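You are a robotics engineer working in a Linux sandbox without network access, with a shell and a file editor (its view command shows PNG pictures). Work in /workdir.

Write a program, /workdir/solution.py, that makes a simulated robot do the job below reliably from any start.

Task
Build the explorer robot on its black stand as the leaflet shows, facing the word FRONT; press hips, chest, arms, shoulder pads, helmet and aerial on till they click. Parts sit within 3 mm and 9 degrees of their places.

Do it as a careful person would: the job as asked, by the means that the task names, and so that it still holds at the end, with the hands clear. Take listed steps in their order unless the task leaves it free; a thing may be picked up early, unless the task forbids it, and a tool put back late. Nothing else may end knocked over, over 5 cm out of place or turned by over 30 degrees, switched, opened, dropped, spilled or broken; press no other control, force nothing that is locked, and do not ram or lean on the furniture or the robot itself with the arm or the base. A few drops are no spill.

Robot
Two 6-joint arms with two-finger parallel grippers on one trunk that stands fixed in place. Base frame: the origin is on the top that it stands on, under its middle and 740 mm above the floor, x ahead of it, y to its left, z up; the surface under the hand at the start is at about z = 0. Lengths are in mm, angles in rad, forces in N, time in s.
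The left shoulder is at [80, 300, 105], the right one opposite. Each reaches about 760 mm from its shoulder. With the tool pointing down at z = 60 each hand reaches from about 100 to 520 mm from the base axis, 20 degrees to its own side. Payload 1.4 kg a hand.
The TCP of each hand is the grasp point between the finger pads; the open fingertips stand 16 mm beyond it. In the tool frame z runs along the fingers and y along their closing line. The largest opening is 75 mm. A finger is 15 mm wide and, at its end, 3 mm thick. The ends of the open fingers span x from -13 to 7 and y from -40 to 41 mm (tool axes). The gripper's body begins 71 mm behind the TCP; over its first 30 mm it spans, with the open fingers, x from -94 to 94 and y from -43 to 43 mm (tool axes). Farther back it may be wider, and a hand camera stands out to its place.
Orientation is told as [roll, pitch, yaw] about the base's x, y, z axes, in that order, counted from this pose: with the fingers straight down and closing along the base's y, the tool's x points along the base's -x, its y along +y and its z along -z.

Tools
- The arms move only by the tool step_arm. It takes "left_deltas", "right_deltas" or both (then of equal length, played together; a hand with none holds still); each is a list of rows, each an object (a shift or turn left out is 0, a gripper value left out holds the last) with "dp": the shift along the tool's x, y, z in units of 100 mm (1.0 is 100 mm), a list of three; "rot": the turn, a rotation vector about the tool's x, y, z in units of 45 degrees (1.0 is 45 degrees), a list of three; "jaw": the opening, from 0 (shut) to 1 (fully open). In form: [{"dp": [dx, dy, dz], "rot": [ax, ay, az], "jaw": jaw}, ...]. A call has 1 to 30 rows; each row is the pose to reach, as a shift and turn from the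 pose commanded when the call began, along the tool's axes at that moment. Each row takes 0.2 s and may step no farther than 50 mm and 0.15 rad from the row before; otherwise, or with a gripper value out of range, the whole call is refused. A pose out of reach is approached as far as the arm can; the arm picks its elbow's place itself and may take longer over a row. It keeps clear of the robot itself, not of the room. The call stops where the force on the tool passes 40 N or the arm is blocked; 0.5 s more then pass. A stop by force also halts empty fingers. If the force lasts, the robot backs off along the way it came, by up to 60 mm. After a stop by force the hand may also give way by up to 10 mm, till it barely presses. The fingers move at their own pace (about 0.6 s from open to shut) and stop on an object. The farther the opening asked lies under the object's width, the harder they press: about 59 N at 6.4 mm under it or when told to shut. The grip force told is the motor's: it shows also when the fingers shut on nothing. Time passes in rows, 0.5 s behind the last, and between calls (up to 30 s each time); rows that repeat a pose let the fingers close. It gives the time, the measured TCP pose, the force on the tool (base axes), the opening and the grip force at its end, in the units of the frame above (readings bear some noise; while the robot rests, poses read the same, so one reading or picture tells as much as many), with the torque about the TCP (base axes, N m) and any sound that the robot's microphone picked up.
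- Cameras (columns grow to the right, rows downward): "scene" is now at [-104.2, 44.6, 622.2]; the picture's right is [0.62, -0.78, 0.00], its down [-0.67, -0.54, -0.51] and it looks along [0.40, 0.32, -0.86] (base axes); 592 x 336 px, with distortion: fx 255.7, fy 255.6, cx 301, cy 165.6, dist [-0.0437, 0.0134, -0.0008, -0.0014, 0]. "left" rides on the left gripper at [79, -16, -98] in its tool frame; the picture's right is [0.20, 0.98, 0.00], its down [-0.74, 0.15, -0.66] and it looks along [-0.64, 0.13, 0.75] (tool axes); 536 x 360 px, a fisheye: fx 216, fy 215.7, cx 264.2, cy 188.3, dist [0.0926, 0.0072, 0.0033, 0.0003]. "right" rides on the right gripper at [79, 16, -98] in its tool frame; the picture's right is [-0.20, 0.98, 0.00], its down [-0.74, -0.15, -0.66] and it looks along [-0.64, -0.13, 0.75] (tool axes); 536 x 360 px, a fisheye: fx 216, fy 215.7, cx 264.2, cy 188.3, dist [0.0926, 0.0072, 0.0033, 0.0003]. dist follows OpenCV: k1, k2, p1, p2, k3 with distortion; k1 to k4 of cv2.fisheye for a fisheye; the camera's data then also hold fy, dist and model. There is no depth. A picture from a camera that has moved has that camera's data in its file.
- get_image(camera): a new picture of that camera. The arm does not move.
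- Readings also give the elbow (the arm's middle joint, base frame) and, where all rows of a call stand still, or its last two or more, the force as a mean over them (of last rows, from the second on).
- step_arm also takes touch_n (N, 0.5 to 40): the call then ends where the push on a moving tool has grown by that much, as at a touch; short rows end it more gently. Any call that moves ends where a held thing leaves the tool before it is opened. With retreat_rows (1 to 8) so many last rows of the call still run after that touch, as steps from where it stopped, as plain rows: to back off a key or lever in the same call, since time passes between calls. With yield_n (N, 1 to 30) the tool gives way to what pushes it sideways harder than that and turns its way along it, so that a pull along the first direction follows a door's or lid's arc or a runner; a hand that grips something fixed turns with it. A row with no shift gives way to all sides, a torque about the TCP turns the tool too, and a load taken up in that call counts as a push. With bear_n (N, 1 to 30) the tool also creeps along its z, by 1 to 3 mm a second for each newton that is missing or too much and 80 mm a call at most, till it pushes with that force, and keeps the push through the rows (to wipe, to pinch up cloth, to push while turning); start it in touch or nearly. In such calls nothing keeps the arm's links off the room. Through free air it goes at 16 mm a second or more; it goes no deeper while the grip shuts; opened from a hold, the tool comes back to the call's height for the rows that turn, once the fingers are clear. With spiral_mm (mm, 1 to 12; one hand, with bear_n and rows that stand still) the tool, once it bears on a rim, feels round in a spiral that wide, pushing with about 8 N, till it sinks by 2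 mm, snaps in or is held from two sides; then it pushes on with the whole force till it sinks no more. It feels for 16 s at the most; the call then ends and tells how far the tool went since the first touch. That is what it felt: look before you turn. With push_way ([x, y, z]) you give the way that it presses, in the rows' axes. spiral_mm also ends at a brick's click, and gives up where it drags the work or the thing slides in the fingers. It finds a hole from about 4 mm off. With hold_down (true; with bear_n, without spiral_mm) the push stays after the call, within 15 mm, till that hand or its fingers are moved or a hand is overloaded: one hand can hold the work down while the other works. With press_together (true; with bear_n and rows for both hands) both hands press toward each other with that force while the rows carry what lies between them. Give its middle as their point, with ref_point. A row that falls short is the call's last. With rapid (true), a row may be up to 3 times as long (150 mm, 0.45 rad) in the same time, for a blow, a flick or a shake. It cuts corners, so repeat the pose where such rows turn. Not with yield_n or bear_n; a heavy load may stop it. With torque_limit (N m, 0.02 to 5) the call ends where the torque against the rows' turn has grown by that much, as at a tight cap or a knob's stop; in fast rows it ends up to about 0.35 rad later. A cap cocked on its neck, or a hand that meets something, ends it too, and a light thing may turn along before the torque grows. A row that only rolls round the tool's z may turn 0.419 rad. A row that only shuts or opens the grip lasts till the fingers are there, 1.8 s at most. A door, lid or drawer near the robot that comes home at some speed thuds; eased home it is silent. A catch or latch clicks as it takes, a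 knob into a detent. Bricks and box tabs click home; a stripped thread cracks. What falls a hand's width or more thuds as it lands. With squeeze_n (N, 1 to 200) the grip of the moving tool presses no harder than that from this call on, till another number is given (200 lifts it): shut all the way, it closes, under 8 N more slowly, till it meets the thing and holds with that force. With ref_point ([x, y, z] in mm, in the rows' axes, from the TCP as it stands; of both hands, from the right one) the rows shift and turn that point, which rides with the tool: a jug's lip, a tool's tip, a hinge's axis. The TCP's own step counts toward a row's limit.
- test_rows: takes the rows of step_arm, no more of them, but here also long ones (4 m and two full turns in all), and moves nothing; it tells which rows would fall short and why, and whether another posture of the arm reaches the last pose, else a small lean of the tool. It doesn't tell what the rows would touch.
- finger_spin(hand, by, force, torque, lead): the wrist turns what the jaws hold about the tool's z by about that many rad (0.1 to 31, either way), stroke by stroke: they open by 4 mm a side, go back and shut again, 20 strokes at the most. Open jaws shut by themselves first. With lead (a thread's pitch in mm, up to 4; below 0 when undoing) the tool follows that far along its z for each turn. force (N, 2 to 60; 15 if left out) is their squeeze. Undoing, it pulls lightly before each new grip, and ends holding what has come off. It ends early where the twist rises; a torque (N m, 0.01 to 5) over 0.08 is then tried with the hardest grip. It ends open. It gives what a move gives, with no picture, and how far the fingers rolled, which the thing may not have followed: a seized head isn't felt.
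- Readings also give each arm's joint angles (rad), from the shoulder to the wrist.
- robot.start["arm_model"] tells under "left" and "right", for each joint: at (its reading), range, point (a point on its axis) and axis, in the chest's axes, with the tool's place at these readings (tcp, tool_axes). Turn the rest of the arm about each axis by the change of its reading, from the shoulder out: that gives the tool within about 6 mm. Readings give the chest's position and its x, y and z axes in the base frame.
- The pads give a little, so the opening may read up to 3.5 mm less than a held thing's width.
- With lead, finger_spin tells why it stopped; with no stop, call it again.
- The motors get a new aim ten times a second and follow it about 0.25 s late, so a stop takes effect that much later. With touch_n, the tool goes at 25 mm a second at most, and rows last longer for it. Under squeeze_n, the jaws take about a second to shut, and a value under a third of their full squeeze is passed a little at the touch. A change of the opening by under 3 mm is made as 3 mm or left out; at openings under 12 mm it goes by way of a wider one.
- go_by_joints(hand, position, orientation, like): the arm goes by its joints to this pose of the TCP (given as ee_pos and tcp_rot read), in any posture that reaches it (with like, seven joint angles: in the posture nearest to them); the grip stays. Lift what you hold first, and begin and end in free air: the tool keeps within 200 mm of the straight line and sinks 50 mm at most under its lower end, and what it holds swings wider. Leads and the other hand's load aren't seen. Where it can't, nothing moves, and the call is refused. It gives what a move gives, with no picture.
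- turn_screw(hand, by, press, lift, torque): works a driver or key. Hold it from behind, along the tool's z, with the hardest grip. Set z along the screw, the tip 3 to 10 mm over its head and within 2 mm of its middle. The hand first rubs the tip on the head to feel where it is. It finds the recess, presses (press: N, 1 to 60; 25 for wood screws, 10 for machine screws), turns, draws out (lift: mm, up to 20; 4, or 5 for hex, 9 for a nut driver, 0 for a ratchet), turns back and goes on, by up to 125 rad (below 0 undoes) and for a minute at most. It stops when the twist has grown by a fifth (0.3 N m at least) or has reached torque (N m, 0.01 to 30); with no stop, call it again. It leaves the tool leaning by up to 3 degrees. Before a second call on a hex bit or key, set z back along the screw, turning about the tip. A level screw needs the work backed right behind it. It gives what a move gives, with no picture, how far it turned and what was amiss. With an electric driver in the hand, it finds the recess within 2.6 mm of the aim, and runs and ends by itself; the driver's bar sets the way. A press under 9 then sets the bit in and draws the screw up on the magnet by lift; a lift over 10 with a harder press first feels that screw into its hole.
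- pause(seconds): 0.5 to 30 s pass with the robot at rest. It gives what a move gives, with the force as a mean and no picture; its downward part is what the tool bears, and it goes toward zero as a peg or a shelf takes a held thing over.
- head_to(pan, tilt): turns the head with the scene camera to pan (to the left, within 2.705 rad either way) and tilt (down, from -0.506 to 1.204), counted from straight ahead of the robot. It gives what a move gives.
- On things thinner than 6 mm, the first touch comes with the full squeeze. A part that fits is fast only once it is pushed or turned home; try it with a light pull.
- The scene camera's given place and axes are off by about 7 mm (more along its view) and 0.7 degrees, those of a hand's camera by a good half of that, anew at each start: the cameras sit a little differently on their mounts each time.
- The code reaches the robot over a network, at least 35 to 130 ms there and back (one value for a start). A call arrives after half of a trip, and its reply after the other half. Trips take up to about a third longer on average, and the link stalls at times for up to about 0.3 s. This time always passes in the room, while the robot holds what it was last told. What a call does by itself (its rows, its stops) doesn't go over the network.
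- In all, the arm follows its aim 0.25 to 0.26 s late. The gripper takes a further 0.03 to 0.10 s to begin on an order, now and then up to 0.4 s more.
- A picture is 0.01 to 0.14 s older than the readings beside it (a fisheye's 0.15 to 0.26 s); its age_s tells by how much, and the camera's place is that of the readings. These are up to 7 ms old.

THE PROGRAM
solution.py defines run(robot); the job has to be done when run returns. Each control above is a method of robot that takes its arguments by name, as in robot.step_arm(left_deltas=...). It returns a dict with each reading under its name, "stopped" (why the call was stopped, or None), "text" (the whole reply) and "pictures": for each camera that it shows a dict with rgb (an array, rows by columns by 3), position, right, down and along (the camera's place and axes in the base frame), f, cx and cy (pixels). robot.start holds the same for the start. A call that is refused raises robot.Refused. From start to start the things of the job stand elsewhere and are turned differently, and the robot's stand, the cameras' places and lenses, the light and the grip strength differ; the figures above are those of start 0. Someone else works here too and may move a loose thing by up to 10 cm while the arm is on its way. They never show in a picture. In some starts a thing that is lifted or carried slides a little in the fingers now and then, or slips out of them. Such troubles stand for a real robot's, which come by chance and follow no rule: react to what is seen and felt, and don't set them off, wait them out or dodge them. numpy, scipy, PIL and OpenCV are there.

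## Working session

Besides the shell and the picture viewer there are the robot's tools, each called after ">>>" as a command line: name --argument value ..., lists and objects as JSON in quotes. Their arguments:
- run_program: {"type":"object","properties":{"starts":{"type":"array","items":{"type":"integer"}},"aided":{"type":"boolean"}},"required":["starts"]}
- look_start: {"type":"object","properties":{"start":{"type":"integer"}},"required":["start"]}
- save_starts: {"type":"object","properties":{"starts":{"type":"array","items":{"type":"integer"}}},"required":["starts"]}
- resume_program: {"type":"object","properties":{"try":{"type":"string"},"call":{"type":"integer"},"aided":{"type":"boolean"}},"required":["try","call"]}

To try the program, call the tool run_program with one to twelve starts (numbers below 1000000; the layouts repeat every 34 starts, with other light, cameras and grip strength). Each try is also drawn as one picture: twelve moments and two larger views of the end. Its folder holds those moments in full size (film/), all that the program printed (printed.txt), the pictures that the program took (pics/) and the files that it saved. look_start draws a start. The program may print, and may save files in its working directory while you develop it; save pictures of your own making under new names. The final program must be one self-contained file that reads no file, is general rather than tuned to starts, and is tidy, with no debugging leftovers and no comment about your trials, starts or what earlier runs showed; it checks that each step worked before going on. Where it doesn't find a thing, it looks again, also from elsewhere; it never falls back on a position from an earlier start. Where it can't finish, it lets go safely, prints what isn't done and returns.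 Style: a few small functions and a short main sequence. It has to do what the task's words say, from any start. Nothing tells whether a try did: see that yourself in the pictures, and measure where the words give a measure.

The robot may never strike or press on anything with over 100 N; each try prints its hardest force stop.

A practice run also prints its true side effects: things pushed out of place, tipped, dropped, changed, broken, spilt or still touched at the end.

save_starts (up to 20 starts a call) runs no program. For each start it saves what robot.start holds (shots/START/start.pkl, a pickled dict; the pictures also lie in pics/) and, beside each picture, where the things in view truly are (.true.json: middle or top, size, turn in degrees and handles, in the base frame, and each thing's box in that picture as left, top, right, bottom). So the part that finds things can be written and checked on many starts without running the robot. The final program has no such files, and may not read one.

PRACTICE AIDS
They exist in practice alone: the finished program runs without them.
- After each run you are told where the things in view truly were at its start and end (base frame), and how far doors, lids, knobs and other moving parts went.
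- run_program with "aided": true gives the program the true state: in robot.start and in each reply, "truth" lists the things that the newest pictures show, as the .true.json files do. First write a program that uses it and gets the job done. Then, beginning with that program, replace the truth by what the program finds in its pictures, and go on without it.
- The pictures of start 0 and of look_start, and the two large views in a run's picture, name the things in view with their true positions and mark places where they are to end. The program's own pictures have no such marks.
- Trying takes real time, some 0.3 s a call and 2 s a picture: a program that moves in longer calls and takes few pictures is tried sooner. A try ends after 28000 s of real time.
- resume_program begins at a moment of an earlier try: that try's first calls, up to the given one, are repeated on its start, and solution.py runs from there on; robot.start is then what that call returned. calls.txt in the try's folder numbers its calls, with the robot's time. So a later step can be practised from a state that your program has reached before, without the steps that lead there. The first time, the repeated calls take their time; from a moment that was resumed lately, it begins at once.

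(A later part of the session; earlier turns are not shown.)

```bash
cd /workdir; ls; wc -l *.py | tail -60
```

```text
__pycache__
arm.py
base.py
bench.py
bodypts.pkl
calib.py
cam.py
colours.pkl
dev.py
devrun.py
dry0.pkl
dry1.pkl
dry2.pkl
dry3.pkl
dry4.pkl
dry5.pkl
dry6.pkl
dry7.pkl
ed.py
ffit.py
fit.py
g6.pkl
job.py
job_021.py
job_old.py
kin.py
kin0.py
kin_old.py
lg.py
look.py
m_aerial.pkl
m_backpack.pkl
m_boot.pkl
m_chest.pkl
m_finger.pkl
m_flag.pkl
m_helmet.pkl
m_hip.pkl
m_lantern.pkl
m_larm.pkl
m_pad.pkl
m_rack.pkl
m_rarm.pkl
m_shin.pkl
m_stand.pkl
m_tank.pkl
m_thigh.pkl
m_waist.pkl
mfit.py
mods.py
mont.py
off.py
parts.py
pics
plan.py
planner.py
planner_old.py
posed_006_start1.pkl
posed_012_start0.pkl
posed_012_start2.pkl
pr.sh
runs
scene.py
shapes.py
shots
show.py
solution.py
start0
sv0.pkl
sv1.pkl
sv2.pkl
sv3.pkl
sv4.pkl
sv5.pkl
sv6.pkl
sv7.pkl
t1.py
t10.py
t11.py
t12.py
t13.py
t14.py
t15.py
t16.py
t2.py
t20.py
t21.py
t22.py
t23.py
t24.py
t25.py
t26.py
t27.py
t28.py
t29.py
t3.py
t30.py
t31.py
t32.py
t33.py
t34.py
t35.py
t36.py
t37.py
t38.py
t39.py
t4.py
t40.py
t41.py
t42.py
t5.py
t6.py
t7.py
t8.py
t9.py
util.py
v
   317 job_021.py
   305 job_old.py
   131 kin.py
    17 kin0.py
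    60 kin_old.py
     9 lg.py
    40 look.py
    67 mfit.py
    51 mods.py
     7 mont.py
    24 off.py
   117 parts.py
   100 plan.py
   168 planner.py
   159 planner_old.py
   203 scene.py
   103 shapes.py
    20 show.py
    19 solution.py
    14 t1.py
    26 t10.py
    24 t11.py
    20 t12.py
    16 t13.py
    14 t14.py
    15 t15.py
     9 t16.py
    37 t2.py
    20 t20.py
     9 t21.py
    32 t22.py
    17 t23.py
    19 t24.py
    20 t25.py
    17 t26.py
    29 t27.py
     2 t28.py
    13 t29.py
    20 t3.py
     9 t30.py
     3 t31.py
    13 t32.py
     3 t33.py
     6 t34.py
    12 t35.py
    13 t36.py
    12 t37.py
     7 t38.py
    10 t39.py
    23 t4.py
    13 t40.py
     8 t41.py
    13 t42.py
    23 t5.py
    26 t6.py
     9 t7.py
    14 t8.py
    22 t9.py
    15 util.py
  3731 total
```

```bash
cd /workdir; cat job.py
```

```text
from planner import *

class Handler(Planner):
    """Picking parts up, putting them down, and bringing them within easy reach."""

    def measure(self, thing, span=6):
        """Fits a thing that stands about where it is thought to in a new picture; tells if it is there."""
        pic, was = self.look(), thing.pose
        others = self.near(thing, [pic])
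        quality = settle_any_way(thing, [View(pic, others)], others, span)
        note("  seen", thing.kind.name, quality, difference(thing.pose, was) * [1, 1, 1, 57, 57, 57])
        thing.pose = thing.pose if quality > .025 else was
        return quality > .025

    def approach(self, thing, planner):
        """Brings the open hand before a thing and measures it from there, till the plan holds for where it truly is."""
        for _ in range(3):
            plan, was = planner(), thing.pose
            if not plan:
                raise Trouble(f"there is no way to grip the {thing.kind.name}")
            note("  plan", plan.cost, "w", plan.width, "lean", np.degrees(np.arctan2(-plan.before[2, 0], -plan.before[2, 2])))
            self.doing = [was @ plan.first]
            self.travel(plan.before, plan.opening)
            if not self.measure(thing) or self.stale:
                raise Trouble(f"the {thing.kind.name} or a part near it is not where it was")
            if np.abs(difference(thing.pose, was) / [5, 5, 5, .15, .15, .15]).max() < 1:
                return plan
        raise Trouble(f"the {thing.kind.name} cannot be measured")

    def grip(self, thing, planner):
        arm, plan = self.arm, self.approach(thing, planner)
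        self.doing = [thing.pose @ plan.first, plan.goal @ plan.last]
        arm.slide(self.doing[0])
        arm.jaw(plan.width - 7)
        if not arm.holds() or abs(arm.width + 1 - plan.width) > 3.5:
            raise Trouble(f"the grip on the {thing.kind.name} is wrong")
        pic = self.look()
        was, y = thing.pose, unit(pic.tool[:3, 1] * [1, 1, 0])
        info, ahead = thing.freedom.copy(), np.cross(y, Z)
        info[:3, :3] += 8 * np.outer(ahead, ahead)
        thing.pose = pose(p=y * ((pic.tool - was @ plan.first)[:3, 3] @ y)) @ was
        thing.pose, share, _ = refine(thing.shape, thing.pose, [pic], info, self.near(thing, [pic]))
        self.held, self.in_hand = thing, inv(pic.tool) @ thing.pose @ plan.first @ inv(plan.last)
        note("  gripped", arm.width - plan.width, "share", share, "in hand", difference(self.in_hand, inv(plan.last)) * [1, 1, 1, 57, 57, 57])
        return plan

    def lift(self):
        self.arm.rise(45 if self.held.pose[2, 3] > 2 and self.held.upright else 25)

    def fit_held(self, pic):
        """Measures anew where the held part lies in the hand; it may have slid down or swung between the fingers."""
        shape, T = self.held.shape, pic.tool @ self.in_hand
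        self.held.pose, others, hinge = T, self.near(self.held, [pic]), pic.tool[:3, 1]
        ray = unit(apply(T, shape.middle) - pic.pose[:3, 3])
        firm, loose = np.diag([1, 1, 1, 1e5, 1e5, 1e5]), np.diag([.1, .1, .1, 1e5, 1e5, 1e5])
        firm[:3, :3] += 100 * np.outer(ray, ray)
        loose[:3, :3] += 3 * np.outer(ray, ray)
        loose[3:, 3:] -= (1e5 - 30) * np.outer(hinge, hinge)
        U, share, _ = refine(shape, T, [pic], firm, others)
        V = search(shape, T, [pic], np.array([np.r_[Z, 0 * Z], np.r_[0 * Z, hinge]]), (10, .25), others, pic.tool[:3, 3], 12)
        V, better, _ = refine(shape, V, [pic], loose, others)
        if better > 1.25 * share:
            note("  SLID", share, better, difference(V, T) * [1, 1, 1, 57, 57, 57])
            U, share = V, better
        self.held.pose, self.in_hand = U, inv(pic.tool) @ U
        pic.blockers = pic.blockers + [(shape, U)]
        if share < .08:
            raise Trouble(f"the {self.held.kind.name} has shifted in the hand")
        return share

    def let_go(self, T, opening):
        arm, thing = self.arm, self.held
        thing.pose, self.held = T, None
        arm.send([arm.aim] * 2, opening)
        self.draw_back(thing)

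    def draw_back(self, *touched):
        arm = self.arm
        for need in (1.4, 0, -2):
            out = way_out(arm, arm.tool(), arm.width, self.obstacles(*touched * (need < 1)), need)
            if out is not None:
                return arm.slide(out)
        arm.rise(40)

    def put_down(self, goal, opening):
        self.arm.slide(lifted(goal, -1.5) @ inv(self.in_hand), 4)
        self.let_go(goal, opening)

    def move(self, thing, goal):
        plan = self.grip(thing, lambda: self.plan_move(thing, goal))
        self.lift()
        self.travel(lifted(goal, 18) @ inv(self.in_hand))
        self.fit_held(self.look())
        self.put_down(goal, plan.ending)
        if not self.measure(thing):
            raise Trouble(f"the {thing.kind.name} does not stand where it was put")

    def set_aside(self):
        """Puts the held part down wherever that is easiest."""
        thing, G = self.held, inv(self.in_hand)
        places = self.places(thing) or self.places(Thing(thing.kind, pose(rx(1))))
        for k in np.argsort(comfort(self.arm, np.reshape(places, (-1, 4, 4)) @ G))[:60]:
            access = self.access(thing, places[k], G, self.arm.width)
            if access:
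                self.travel(lifted(places[k], 18) @ G)
                return self.put_down(places[k], access[1])
        raise Trouble(f"there is no place for the {thing.kind.name}")

    def drag(self, thing, plan):
        """Draws a thing nearer by a pinch, and finds it again."""
        arm = self.arm
        first, last = self.doing = thing.pose @ plan.first, thing.pose @ plan.last
        self.travel(plan.before, plan.opening)
        self.look()
        if self.stale:
            raise Trouble(f"the {thing.kind.name} or a part near it is not where it was")
        arm.slide(first, 6)
        arm.jaw(0)
        note("  pinch", thing.kind.name, plan.cost, "tilt", first[2, 1], "tip z", apply(first, [1, 0, 14.7])[2], plan.width, arm.width, "by", np.linalg.norm((last - first)[:3, 3]))
        arm.slide(lifted(last, 5))
        arm.slide(last)
        arm.jaw(plan.opening)
        thing.pose = last @ inv(plan.first)
        self.draw_back(thing)
        self.take_stock(self.look_at(thing.middle), True, [thing])
        if self.missing():
            raise Trouble(f"the {thing.kind.name} is not where it was drawn to")

    def look_at(self, place):
        """Two pictures of a place, from the left and from the right."""
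        (azimuth, radius), pics = self.bearing(place), []
        for side in (-1, 1):
            for _ in range(200):
                shift, back, up, lean = self.dice.uniform((3, 10, 20, 0), (14, 130, 140, 45))
                T = self.arm.cal.trunk() @ about_base(azimuth + side * shift, max(radius - back, 130), place[2] + up, lean)
                q = self.arm.joints(T)
                if (margin(q) > .05 and q[2] > .4 and unit(apply(inv(T @ LENS), place))[2] > .85
                        and clearance(self.arm, q, OPEN, self.obstacles(), far=26) > 25):
                    self.travel(T, OPEN)
                    pics.append(self.look())
                    break
        return pics

    def fetch(self, thing, depth=0):
        """One move that helps to get a thing to a handy place: its own, or that of a part in the way. Tells if there was one."""
        plan = self.way_to(thing)
        blocker = None if plan or depth > 2 else self.blocker(thing)
        if blocker and self.fetch(blocker, depth + 1):
            return True
        plan = plan or self.way_to(thing, 25)
        if plan and plan.goal is None:
            self.drag(thing, plan)
        elif plan and (plan := self.plan_regrasp(thing)):
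            self.move(thing, plan.goal)
        return bool(plan)

    def look_ahead(self):
        """Once the legs are on, fetches the far parts before the growing figure stands in the arm's way."""
        step = len(self.built)
        for kind, *_ in STEPS[step + 1:] if step > 5 else ():
            for _ in range(8):
                far = [t for t in self.loose() if t.kind is kind and self.radius(t) > 470 and (
                    self.turn_of(t) > 9 and (step > 8 or self.way_to(t, 10)) or not self.imagined(step + 1, t, True).way_to(t, 10))]
                if not (far and self.fetch(far[0])):
                    break

class Job(Handler):
    """Mounting the parts, step by step."""

    def level(self, seat):
        """Where the held part's mouth is, from its place on the figure."""
        return apply(inv(seat.at()) @ self.arm.tool() @ self.in_hand, seat.kind.mouth) - seat.kind.mouth

    def sight(self, seat):
        """Measures the held part and the part that takes it in one picture."""
        support, pic = seat.support, self.look()
        share = self.fit_held(pic)
        was = support.pose
        support.pose, share2, _ = refine(support.shape, was, [pic], np.diag([3, 3, 1e4, 1e7, 1e7, 1e3]), self.near(support, [pic]))
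        note("  S", share, share2, difference(support.pose, was)[[0, 1, 5]] * [1, 1, 57], "at", self.level(seat) - [0, 0, seat.entry],
             "rot", rotvec(inv(seat.at()) @ self.arm.tool() @ self.in_hand) * 57)

    def engage(self, seat, error):
        """Lines the held part up over its place and lowers it till it has found its way."""
        arm, kind, entry = self.arm, seat.kind, seat.entry
        goal = lambda: pose(p=-.4 * arm.outward()) @ seat.at(entry) @ pose(p=error) @ kind.lean @ inv(self.in_hand)
        point = lambda: apply(self.in_hand, kind.mouth)
        height = lambda: self.level(seat)[2] - entry
        self.sight(seat)
        q = arm.joints(goal())
        q[1] -= 10 / np.linalg.norm(jac(arm.q, point())[:3, 1])
        above = arm.tool(q)
        arm.slide(above, 5)
        arm.nudge(above, point(), .8)
        if height() > 6:
            arm.sink(height() - 4, point())
        for _ in range(3):
            self.sight(seat)
            miss = arm.miss(goal(), point())[1]
            note("    miss", miss, arm.rounds)
            if np.abs(miss[1:]).max() < .55:
                break
            arm.nudge(goal(), point())
        arm.sink(height() + 3, point(), 4)
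        note("  engaged", self.level(seat) - [0, 0, entry], np.array(arm.reply["left_wrist_force"]))
        if height() > -4 or arm.reply["left_wrist_force"][2] > 3:
            base, out = arm.slack(), arm.outward()
            for sideways in (-out, np.cross(Z, out), out, -np.cross(Z, out), 0 * out):
                arm.push(base, point(), 2 * sideways - 5 * Z)
                if height() < -min(7, entry - 2):
                    break
            arm.send([arm.slack()] * 2)
            note("  coaxed", sideways, self.level(seat) - [0, 0, entry], np.array(arm.reply["left_wrist_force"]))
        return height() < -4

    def thread(self, seat):
        """Carries the held part to its peg or hole and gets it started there."""
        self.lift()
        self.travel(seat.at(seat.entry + 20) @ seat.kind.lean @ inv(self.in_hand))
        for error, way in zip([0, 0] + [1.5] * 4 + [2.5] * 4, np.radians([0, 0, 120, 30, 210, 300, 75, 345, 165, 255])):
            if self.engage(seat, rz(way) @ X * error):
                return
            self.arm.rise(18, 5)
        raise Trouble(f"the {seat.kind.name} does not find its place")

    def press(self, seat):
        """Presses the held part down, harder and harder, till it clicks.

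        A push on a shoulder aims between the legs, so as not to lever the hips off; one on the head also sets loose joints below."""
        arm, aside = self.arm, np.sign(seat.offset[0])
        base, point = arm.aim.copy(), apply(self.in_hand, seat.kind.mouth)
        for force in (10, 14, 17, 20, 23, 26, 29, 32, 36, 40, 44):
            if self.clicked() and (aside or not self.unclicked()):
                break
            arm.push(base, point, -force * (Z + .2 * aside * seat.at()[:3, 0]))
        note("  press", force, self.level(seat), np.array(arm.reply["left_wrist_force"]), arm.snaps, arm.pops, "rot", rotvec(inv(seat.at()) @ self.arm.tool() @ self.in_hand) * 57)
        arm.send([base] * 2)

    def clicked(self):
        """Whether a click has been heard in the present step, if one is due."""
        return not self.seat().click or self.arm.snaps > self.snaps_before

    def unclicked(self):
        """How many joints, up to that of the present step, are not heard to be home."""
        return max(0, sum(step[-1] for step in STEPS[:len(self.built) + 1]) - self.arm.snaps + self.arm.pops)

    def mount(self, thing, seat):
        arm, started = self.arm, seat.height_of(thing) is not None
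        plan = self.grip(thing, lambda: self.plan_mount(thing, seat))
        if not started:
            self.thread(seat)
        top = min(self.level(seat)[2], seat.entry - 7)
        for height in np.linspace(top, plan.ending, int(abs(top - plan.ending) / 40) + 2)[1:]:
            arm.slide(pose(p=-.8 * arm.outward()) @ seat.at(height) @ inv(self.in_hand), 6)
            note("  down", self.level(seat), np.array(arm.reply["left_wrist_force"]), "rot", rotvec(inv(seat.at()) @ self.arm.tool() @ self.in_hand) * 57)
        if seat.click:
            self.press(seat)
        self.let_go(seat.at(), plan.width + 8)
        self.check(thing, seat)

    def check(self, thing, seat):
        """Looks whether a part sits in its place; if so, the step is done."""
        pic = self.look()
        others = self.near(thing, [pic])
        T = search(thing.shape, seat.at(), [pic], np.eye(6)[[2]], [12], others, steps=12)
        T, share, _ = refine(thing.shape, T, [pic], np.diag([3, 3, .1, 1e4, 1e4, 30]), others)
        off = difference(T, seat.at())
        note("  mounted", share, off * [1, 1, 1, 57, 57, 57])
        low = off[2] < 2.5 + 2 * (seat.click + self.unclicked())
        thing.pose = seat.at(0 if low else off[2]) @ pose(rz(off[5] * (not thing.kind.round)))
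        if share < .08 or not low or not self.clicked():
            raise Trouble(f"the {thing.kind.name} is not home")
        self.built.append(thing)

    def build(self):
        """Mounts the next part, fetching it first if it cannot be mounted from where it is."""
        self.look_ahead()
        for limit in (12, 16, 16, 20, 30, 30, 30, 30):
            seat = self.seat()
            parts = [t for t in self.loose() if t.kind is seat.kind]
            options = [(self.plan_mount(t, seat, limit), t) for t in [t for t in parts if seat.height_of(t) is not None] or parts]
            if not options:
                raise Trouble(f"no {seat.kind.name} is to be seen")
            plan, thing = min(options, key=lambda o: o[0].cost if o[0] else 99 - o[1].upright)
            if plan:
                return self.mount(thing, seat)
            if seat.height_of(thing) is None:
                self.fetch(thing)
        raise Trouble(f"the {seat.kind.name} cannot be brought to its place")

    def free_hand(self):
        arm, thing, seat = self.arm, self.held, self.seat()
        if thing and arm.holds():
            thing.pose = arm.tool() @ self.in_hand
            if seat.height_of(thing) is None:
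                arm.rise(20)
                return self.set_aside()
            return self.let_go(thing.pose, arm.width + 9)
        if thing:
            self.things.remove(thing)
            self.held = None
        arm.jaw(max(arm.opening, arm.width + 12))
        self.draw_back(*self.things)

    def recover(self):
        """Frees the hand and looks at everything anew, the place of the next part too."""
        seat = self.all(STAND) and self.seat()
        self.free_hand()
        self.survey(self.look_at(apply(seat.at(seat.entry / 2), seat.kind.shape.middle)) if seat else [])
        for thing in self.all(seat.kind) if seat else ():
            if thing not in self.built and (seat.height_of(thing) or 9) < 2.5 and self.clicked():
                thing.pose = seat.at()
                return self.built.append(thing)

    def complete(self, step):
        """Does one step of the leaflet, trying again after any trouble. Tells whether it is done."""
        self.snaps_before = self.arm.snaps
        for attempt in range(10):
            try:
                self.doing = []
                if attempt or self.stale or self.missing():
                    self.recover()
                if len(self.built) == step:
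                    self.build()
                return True
            except Trouble as trouble:
                print(f"step {step + 1}: {trouble}")
                self.arm.shunned += self.doing
        return False
```

```bash
cd /workdir; cat kin.py arm.py
```

```text
import copy
import itertools
from collections import namedtuple
from functools import cached_property, lru_cache

import cv2
import numpy as np
from scipy.spatial import ConvexHull
from scipy.spatial.transform import Rotation as Rot

# ---------------------------------------------------------------- poses and the left arm's kinematics

X, Y, Z = np.eye(3)
DOWN = np.diag([-1.0, 1.0, -1.0])
BASE, HAND = np.array([60.0, 300, 105]), np.array([-44, 0, -166.25])
LIMITS = np.array([[-2.583, 3.019], [-1.536, 2.059], [0.035, 3.054], [-1.536, 1.536], [0.035, 3.107], [-2.059, 2.059]])


def rx(a):
    c, s = np.cos(a), np.sin(a)
    return np.array([[1, 0, 0], [0, c, -s], [0, s, c]])


def ry(a):
    c, s = np.cos(a), np.sin(a)
    return np.array([[c, 0, s], [0, 1, 0], [-s, 0, c]])


def rz(a):
    c, s = np.cos(a), np.sin(a)
    return np.array([[c, -s, 0], [s, c, 0], [0, 0, 1]])


def pose(R=np.eye(3), p=(0, 0, 0)):
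    T = np.eye(4)
    T[:3, :3], T[:3, 3] = R, p
    return T


def inv(T):
    return pose(T[:3, :3].T, -T[:3, :3].T @ T[:3, 3])


def apply(T, points):
    return points @ T[:3, :3].T + T[:3, 3]


def unit(v):
    return v / np.linalg.norm(v, axis=-1, keepdims=True)


def turn(w):
    return Rot.from_rotvec(w).as_matrix()


def rotvec(T):
    return Rot.from_matrix(T[:3, :3]).as_rotvec()


def difference(A, B):
    """The shift and the rotation vector that lead from pose B to pose A."""
    return np.r_[A[:3, 3] - B[:3, 3], rotvec(A[:3, :3] @ B[:3, :3].T)]


def shifted(T, d):
    return pose(turn(d[3:]) @ T[:3, :3], T[:3, 3] + d[:3])


def moved(T, d, pivot):
    return pose(p=pivot + d[:3]) @ pose(turn(d[3:])) @ pose(p=-pivot) @ T


def lifted(T, height):
    return pose(p=(0, 0, height)) @ T


def tool(yaw, lean, roll=0):
    """The tool's axes when it heads towards yaw and leans outward from pointing down (degrees)."""
    return rz(np.radians(yaw)) @ ry(-np.radians(lean)) @ rx(np.radians(roll)) @ DOWN


def chain(q):
    """The tool's pose, and a point and the axis of each joint."""
    A = rz(-q[0])
    shoulder = BASE + A @ [20, 0, 0]
    elbow = shoulder + A @ ry(q[1]) @ [0, 0, 264]
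    wrist = elbow + A @ ry(q[1] + q[2] - np.pi / 2) @ [245, 0, 60]
    B = A @ ry(q[1] + q[2] + q[3] - np.pi)
    knuckle = wrist + B @ [0, 0, -74]
    C = B @ rx(q[4] - np.pi / 2) @ rz(q[5])
    return (pose(C @ DOWN, knuckle + C @ HAND), np.array([BASE, shoulder, elbow, wrist, knuckle, knuckle]),
            np.array([-Z, A[:, 1], A[:, 1], A[:, 1], B[:, 0], C[:, 2]]))


def fk(q):
    return chain(q)[0]


def jac(q, point=np.zeros(3)):
    """How a point of the tool shifts, and the tool turns, with each joint."""
    T, points, axes = chain(q)
    return np.vstack([np.cross(axes, apply(T, point) - points).T, axes.T])


def weight_lever(q):
    """The lever of the hand's weight about each joint."""
    return -jac(q, np.array([-40, 0, -110]))[2]


def ik(T):
    """Joint angles for a tool pose, or for a list of them; not a number where it is out of reach."""
    C = T[..., :3, :3] @ DOWN
    x, y, z = (T[..., :3, 3] - C @ HAND - BASE).T
    yaw, rows = np.arctan2(y, x), np.moveaxis(C, (-2, -1), (0, 1))
    ahead, side = np.cos(yaw) * rows[0] + np.sin(yaw) * rows[1], np.cos(yaw) * rows[1] - np.sin(yaw) * rows[0]
    pitch, forearm = np.arctan2(ahead[2], rows[2, 2]), np.hypot(245, 60)
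    out, up = np.hypot(x, y) + 74 * np.sin(pitch) - 20, z + 74 * np.cos(pitch)
    with np.errstate(invalid="ignore"):
        bend = np.arccos((out ** 2 + up ** 2 - 264 ** 2 - forearm ** 2) / (2 * 264 * forearm))
    shoulder = np.arctan2(out, up) - np.arctan2(forearm * np.sin(bend), 264 + forearm * np.cos(bend))
    elbow = bend + np.arctan2(60, 245)
    return np.array([-yaw, shoulder, elbow, pitch + np.pi - shoulder - elbow, np.arccos(np.clip(side[2], -1, 1)), np.arctan2(side[0], side[1])]).T


def margin(q):
    """How far the joints keep from their stops; below zero where they cannot take these angles."""
    return np.fmax(np.minimum(q - LIMITS[:, 0], LIMITS[:, 1] - q).min(-1), -1)


def read_pose(reply):
    return pose(Rot.from_euler("xyz", reply["left_tcp_rot"]).as_matrix() @ DOWN, reply["left_ee_pos"])
from scene import *

STIFFNESS = np.array([90, 90, 90, 10, 10, 10]) * 1e3
OPEN = 75.0

class Trouble(Exception):
    """A step went wrong in a way that calls for a fresh look."""

def friction(q):
    """How far each joint trails its command; it grows with the weight that the joint bears."""
    return np.array([.0035, .001, .002, .009, .009, .01]) + np.abs(weight_lever(q)) * [0, 4.6e-5, 4.4e-5, 7e-5, 7e-5, 0]

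def between(A, B, step=8.0):
    """Poses on the straight way from A (left out) to B."""
    d = difference(B, A)
    n = int(max(np.linalg.norm(d[:3]) / step, np.linalg.norm(d[3:]) * 150 / step)) + 1
    return [shifted(A, d * k / n) for k in range(1, n + 1)]

def raised(q, height):
    """Joint angles with the tool brought up to a height, leaning as it must."""
    goal = np.r_[fk(q)[:2, 3], height]
    for _ in range(12 if height > fk(q)[2, 3] else 0):
        J, e = jac(q), goal - fk(q)[:3, 3]
        free = np.diag(np.clip(np.minimum(q - LIMITS[:, 0], LIMITS[:, 1] - q) * 4 - .3, .01, 1))
        A = np.vstack([J[:3], J[3:] * 40]) @ free
        d = free @ np.linalg.solve(A.T @ A + 300 * np.eye(6), A.T @ np.r_[e * 40 / max(40, np.linalg.norm(e)), 0, 0, 0])
        q = np.clip(q + d, LIMITS[:, 0] + .05, LIMITS[:, 1] - .05)
    return q

class Arm:
    """The left arm: moves in joint space with its friction allowed for, and knows from the mat where it truly is."""

    def __init__(self, robot):
        self.robot, self.mat, self.fix = robot, None, np.eye(4)
        self.snaps, self.pops, self.shunned = 0, 0, []
        self.read(robot.start)
        self.cal = Calibration(inv(read_pose(robot.start)) @ Picture(robot.start["pictures"]["left"]).told)
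        self.opening, self.side, self.sag = OPEN, np.zeros(6), np.array([0, 0, .005, -.002, 0, 0])
        self.take_over()

    def listen(self, reply):
        """Counts the clicks of joints that go home, and the pops of those that come apart."""
        heard = reply.get("heard") or ""
        self.snaps, self.pops = self.snaps + heard.count("snap"), self.pops + heard.count("pop")
        return reply

    def read(self, reply):
        self.reply, self.q, self.width = self.listen(reply), ik(read_pose(reply)), reply["left_width"]
        if np.isnan(self.q).any():
            self.q = np.delete(reply["left_joint angles"], 2)

    def take_over(self):
        """Makes the present pose the commanded one, so that later rows count from a known pose."""
        self.aim = self.q.copy()
        T = fk(self.aim)
        self.read(self.robot.go_by_joints(hand="left", position=T[:3, 3].tolist(),
                                          orientation=Rot.from_matrix(T[:3, :3] @ DOWN).as_euler("xyz").tolist()))

    def send(self, aims, opening=None):
        """Commands joint angles, one row each."""
        rows = [self.aim]
        for aim in aims:
            aim, last = np.clip(aim, LIMITS[:, 0] + .003, LIMITS[:, 1] - .003), rows[-1]
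            for n in range(1, 99):
                poses = [fk(last + (aim - last) * k / n) for k in range(n + 1)]
                steps = np.array([difference(a, b) for a, b in zip(poses, poses[1:])])
                if np.linalg.norm(steps[:, :3], axis=1).max() < 48 and np.linalg.norm(steps[:, 3:], axis=1).max() < .145:
                    break
            rows += [last + (aim - last) * k / n for k in range(1, n + 1)]
        self.opening = self.opening if opening is None else float(np.clip(opening, 0, OPEN))
        for first in range(1, len(rows), 30):
            part = rows[first:first + 30]
            deltas = [inv(fk(self.aim)) @ fk(q) for q in part]
            self.read(self.robot.step_arm(left_deltas=[
                {"dp": (D[:3, 3] / 100).tolist(), "rot": (rotvec(D) * 4 / np.pi).tolist(), "jaw": self.opening / OPEN} for D in deltas]))
            self.aim = part[-1]
            why = self.reply["stopped"] or ("reach" in self.reply["text"] and "a pose was out of reach")
            if why:
                self.take_over()
                raise Trouble(why)

    def follow(self, path, opening=None, rest=2):
        """Runs through joint angles, each command ahead of its joint by the friction."""
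        aims, last = [], self.q
        for q in path:
            self.side = np.clip(self.side + (q - last) / .002, -1, 1)
            aims.append(q + self.side * friction(q) - self.sag); last = q
        self.send(aims + aims[-1:] * rest, opening)

    def tool(self, q=None):
        return self.fix @ self.cal.tool(self.q if q is None else q, self.side * .01)

    def joints(self, T):
        return self.cal.joints(inv(self.fix) @ T, self.side * .01)

    def slide(self, T, step=8.0, **how):
        """Moves the tool straight to T."""
        path = [self.joints(U) for U in between(self.tool(), T, step)]
        if min(margin(q) for q in path) <= 0:
            raise Trouble("a straight move is out of reach")
        self.follow(path, **how)

    def rise(self, height, step=8.0):
        """Lifts the tool straight up; where the arm cannot do so, it leans as it must."""
        T = lifted(self.tool(), height)
        if margin(self.joints(T)) > .02 and self.joints(T)[2] > .36:
            return self.slide(T, step)
        self.follow([raised(self.q, fk(self.q)[2, 3] + height * k / 4) for k in range(1, 5)])

    def slack(self):
        """The command under which every joint stays where it is, in the middle of its friction."""
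        return self.q - self.sag

    def miss(self, T, point):
        """How far the shoulder and the two wrist joints have to carry a point of the tool to where the pose T puts it."""
        J = self.cal.trunk()[:3, :3] @ jac(self.q, point)[:3][:, [1, 3, 4]]
        turns = np.linalg.solve(J, apply(T, point) - apply(self.tool(), point))
        return turns, turns * np.linalg.norm(J, axis=0)

    def nudge(self, T, point, tolerance=.35):
        """Taps the wrist joints along till a point of the tool lies on the shoulder's arc through its goal."""
        boost = np.zeros(2)
        for self.rounds in range(10):
            turns, miss = (v[1:] for v in self.miss(T, point))
            busy = np.abs(miss) > tolerance
            if not busy.any() or boost.max() > .013:
                break
            tap, was = np.zeros(6), self.q
            tap[3:5] = busy * np.sign(turns) * np.minimum(.019 + 1.8 * np.abs(turns) + boost, .06)
            self.send([self.slack() + tap, self.slack(), self.slack()])
            done = (self.q - was)[3:5] / turns
            boost += busy * np.select([done < .3, done > 1.5], [.003, -.003])

    def sink(self, depth, point, more=0.0):
        """Lowers a point of the tool by the shoulder alone, and then by more with the wrist drawing it inward."""
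        J, band = jac(self.q, point)[:3], friction(self.q)
        turn_by = depth / -J[2, 1]
        aims = [self.slack() + np.eye(6)[1] * a for a in np.linspace(.7 * band[1], band[1] + turn_by, 5)]
        if more:
            out = self.outward()
            extra = np.linalg.solve(np.array([out, Z]) @ J[:, [1, 3]], [-1.5, -more])
            aims += [aims[-1] + [0, k * extra[0], 0, k * extra[1] + band[3], 0, 0] for k in (.3, .65, 1)]
        self.side[1] = 1
        self.send(aims + aims[-1:] * 2)

    def outward(self):
        """The level direction from the arm's base to its hand."""
        return unit((self.tool()[:3, 3] - apply(self.cal.trunk(), BASE)) * [1, 1, 0])

    def push(self, base, point, force):
        """Commands the arm beyond base by as much as it takes to bear on a point with this force."""
        self.send([base + jac(self.q, point)[:3].T @ (force @ self.cal.trunk()[:3, :3]) / STIFFNESS] * 2)

    def jaw(self, opening):
        self.send([self.slack()] * 2, opening)

    def holds(self):
        return self.reply["left_gripper_force"] > 15 and self.width > self.opening + 1.5

    def snap(self):
        """A picture with the arm's state."""
        pic = Picture(self.listen(self.robot.get_image(camera="left"))["pictures"]["left"])
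        pic.q, pic.push, pic.width, pic.grid = self.q, self.side * .01, self.width, None
        return pic

    def expect(self, pic):
        return self.cal.camera(pic.q, self.cal.terms(pic.q, pic.push))[0]

    def set_pose(self, pic, C):
        pic.pose, pic.tool = C, C @ inv(self.cal.mount())
        pic.blockers = [(gripper(round(pic.width) + 1), pic.tool)]
        tint(pic, self.mat_colour)

    def calibrate(self, pics):
        """Learns the arm's errors from a round of pictures, the surest first. Gives those whose pose the grid told."""
        seed = max(pics, key=lambda pic: len(ridges(pic)[0]))
        self.mat = find_mat(seed, self.expect(seed))
        self.mat_colour = np.median(np.vstack([pic.rgb[matmask(pic) > 0] for pic in pics]), 0)
        left, done = list(pics), []
        while left:
            for pic in left:
                pic.grid = pic.grid or grid_pose(pic, self.expect(pic), self.mat)
            options = [(unwrap(self.cal, pic, self.mat), pic) for pic in left if pic.grid and (done or pic is seed)]
            options = [(lead, C, pic) for (C, misfit, lead), pic in options if misfit < 100]
            if not options:
                break
            _, C, pic = max(options, key=lambda o: o[0])
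            pic.pose = C
            self.cal.learn(pic.q, pic.push, C, pic.grid[1])
            left.remove(pic); done.append(pic)
        self.fit_fingers(pics)
        for pic in done:
            self.set_pose(pic, pic.pose)
        return done

    def look(self):
        """A picture whose pose is taken from the mat's grid where that shows, which also improves the calibration."""
        pic = self.snap()
        C = self.expect(pic)
        pic.grid = grid_pose(pic, C, self.mat)
        if pic.grid:
            U, misfit, lead = unwrap(self.cal, pic, self.mat)
            pic.info = misfit, lead
            if misfit < 150 and lead > 15:
                cov = pic.grid[1]
                C = shifted(U, cov @ np.linalg.solve(cov + 4 * NOISE, difference(C, U)))
                self.cal.learn(pic.q, pic.push, U, cov)
        self.set_pose(pic, C)
        self.fix = pic.tool @ inv(self.cal.tool(pic.q, pic.push))
        return pic

    def fit_fingers(self, pics):
        """Finds where the camera truly sits on the hand from the fingers in its pictures."""
        views = []
        for pic in pics:
            view = copy.copy(pic); view.pose, view.blockers, view.tints = self.cal.mount0, (), None
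            view.own = Shape(*finger_solids(max(pic.width, .1), 4)); views.append(view)
        T = np.eye(4)
        for span in (12, 4):
            T = search(views[0].own, T, views, np.eye(6)[:3], [span] * 3)
        T, share, _ = refine(views[0].own, T, views, np.diag([.01] * 3 + [3e5] * 3))
        self.cal.pin_mount(inv(T) @ self.cal.mount0)
        return share
```

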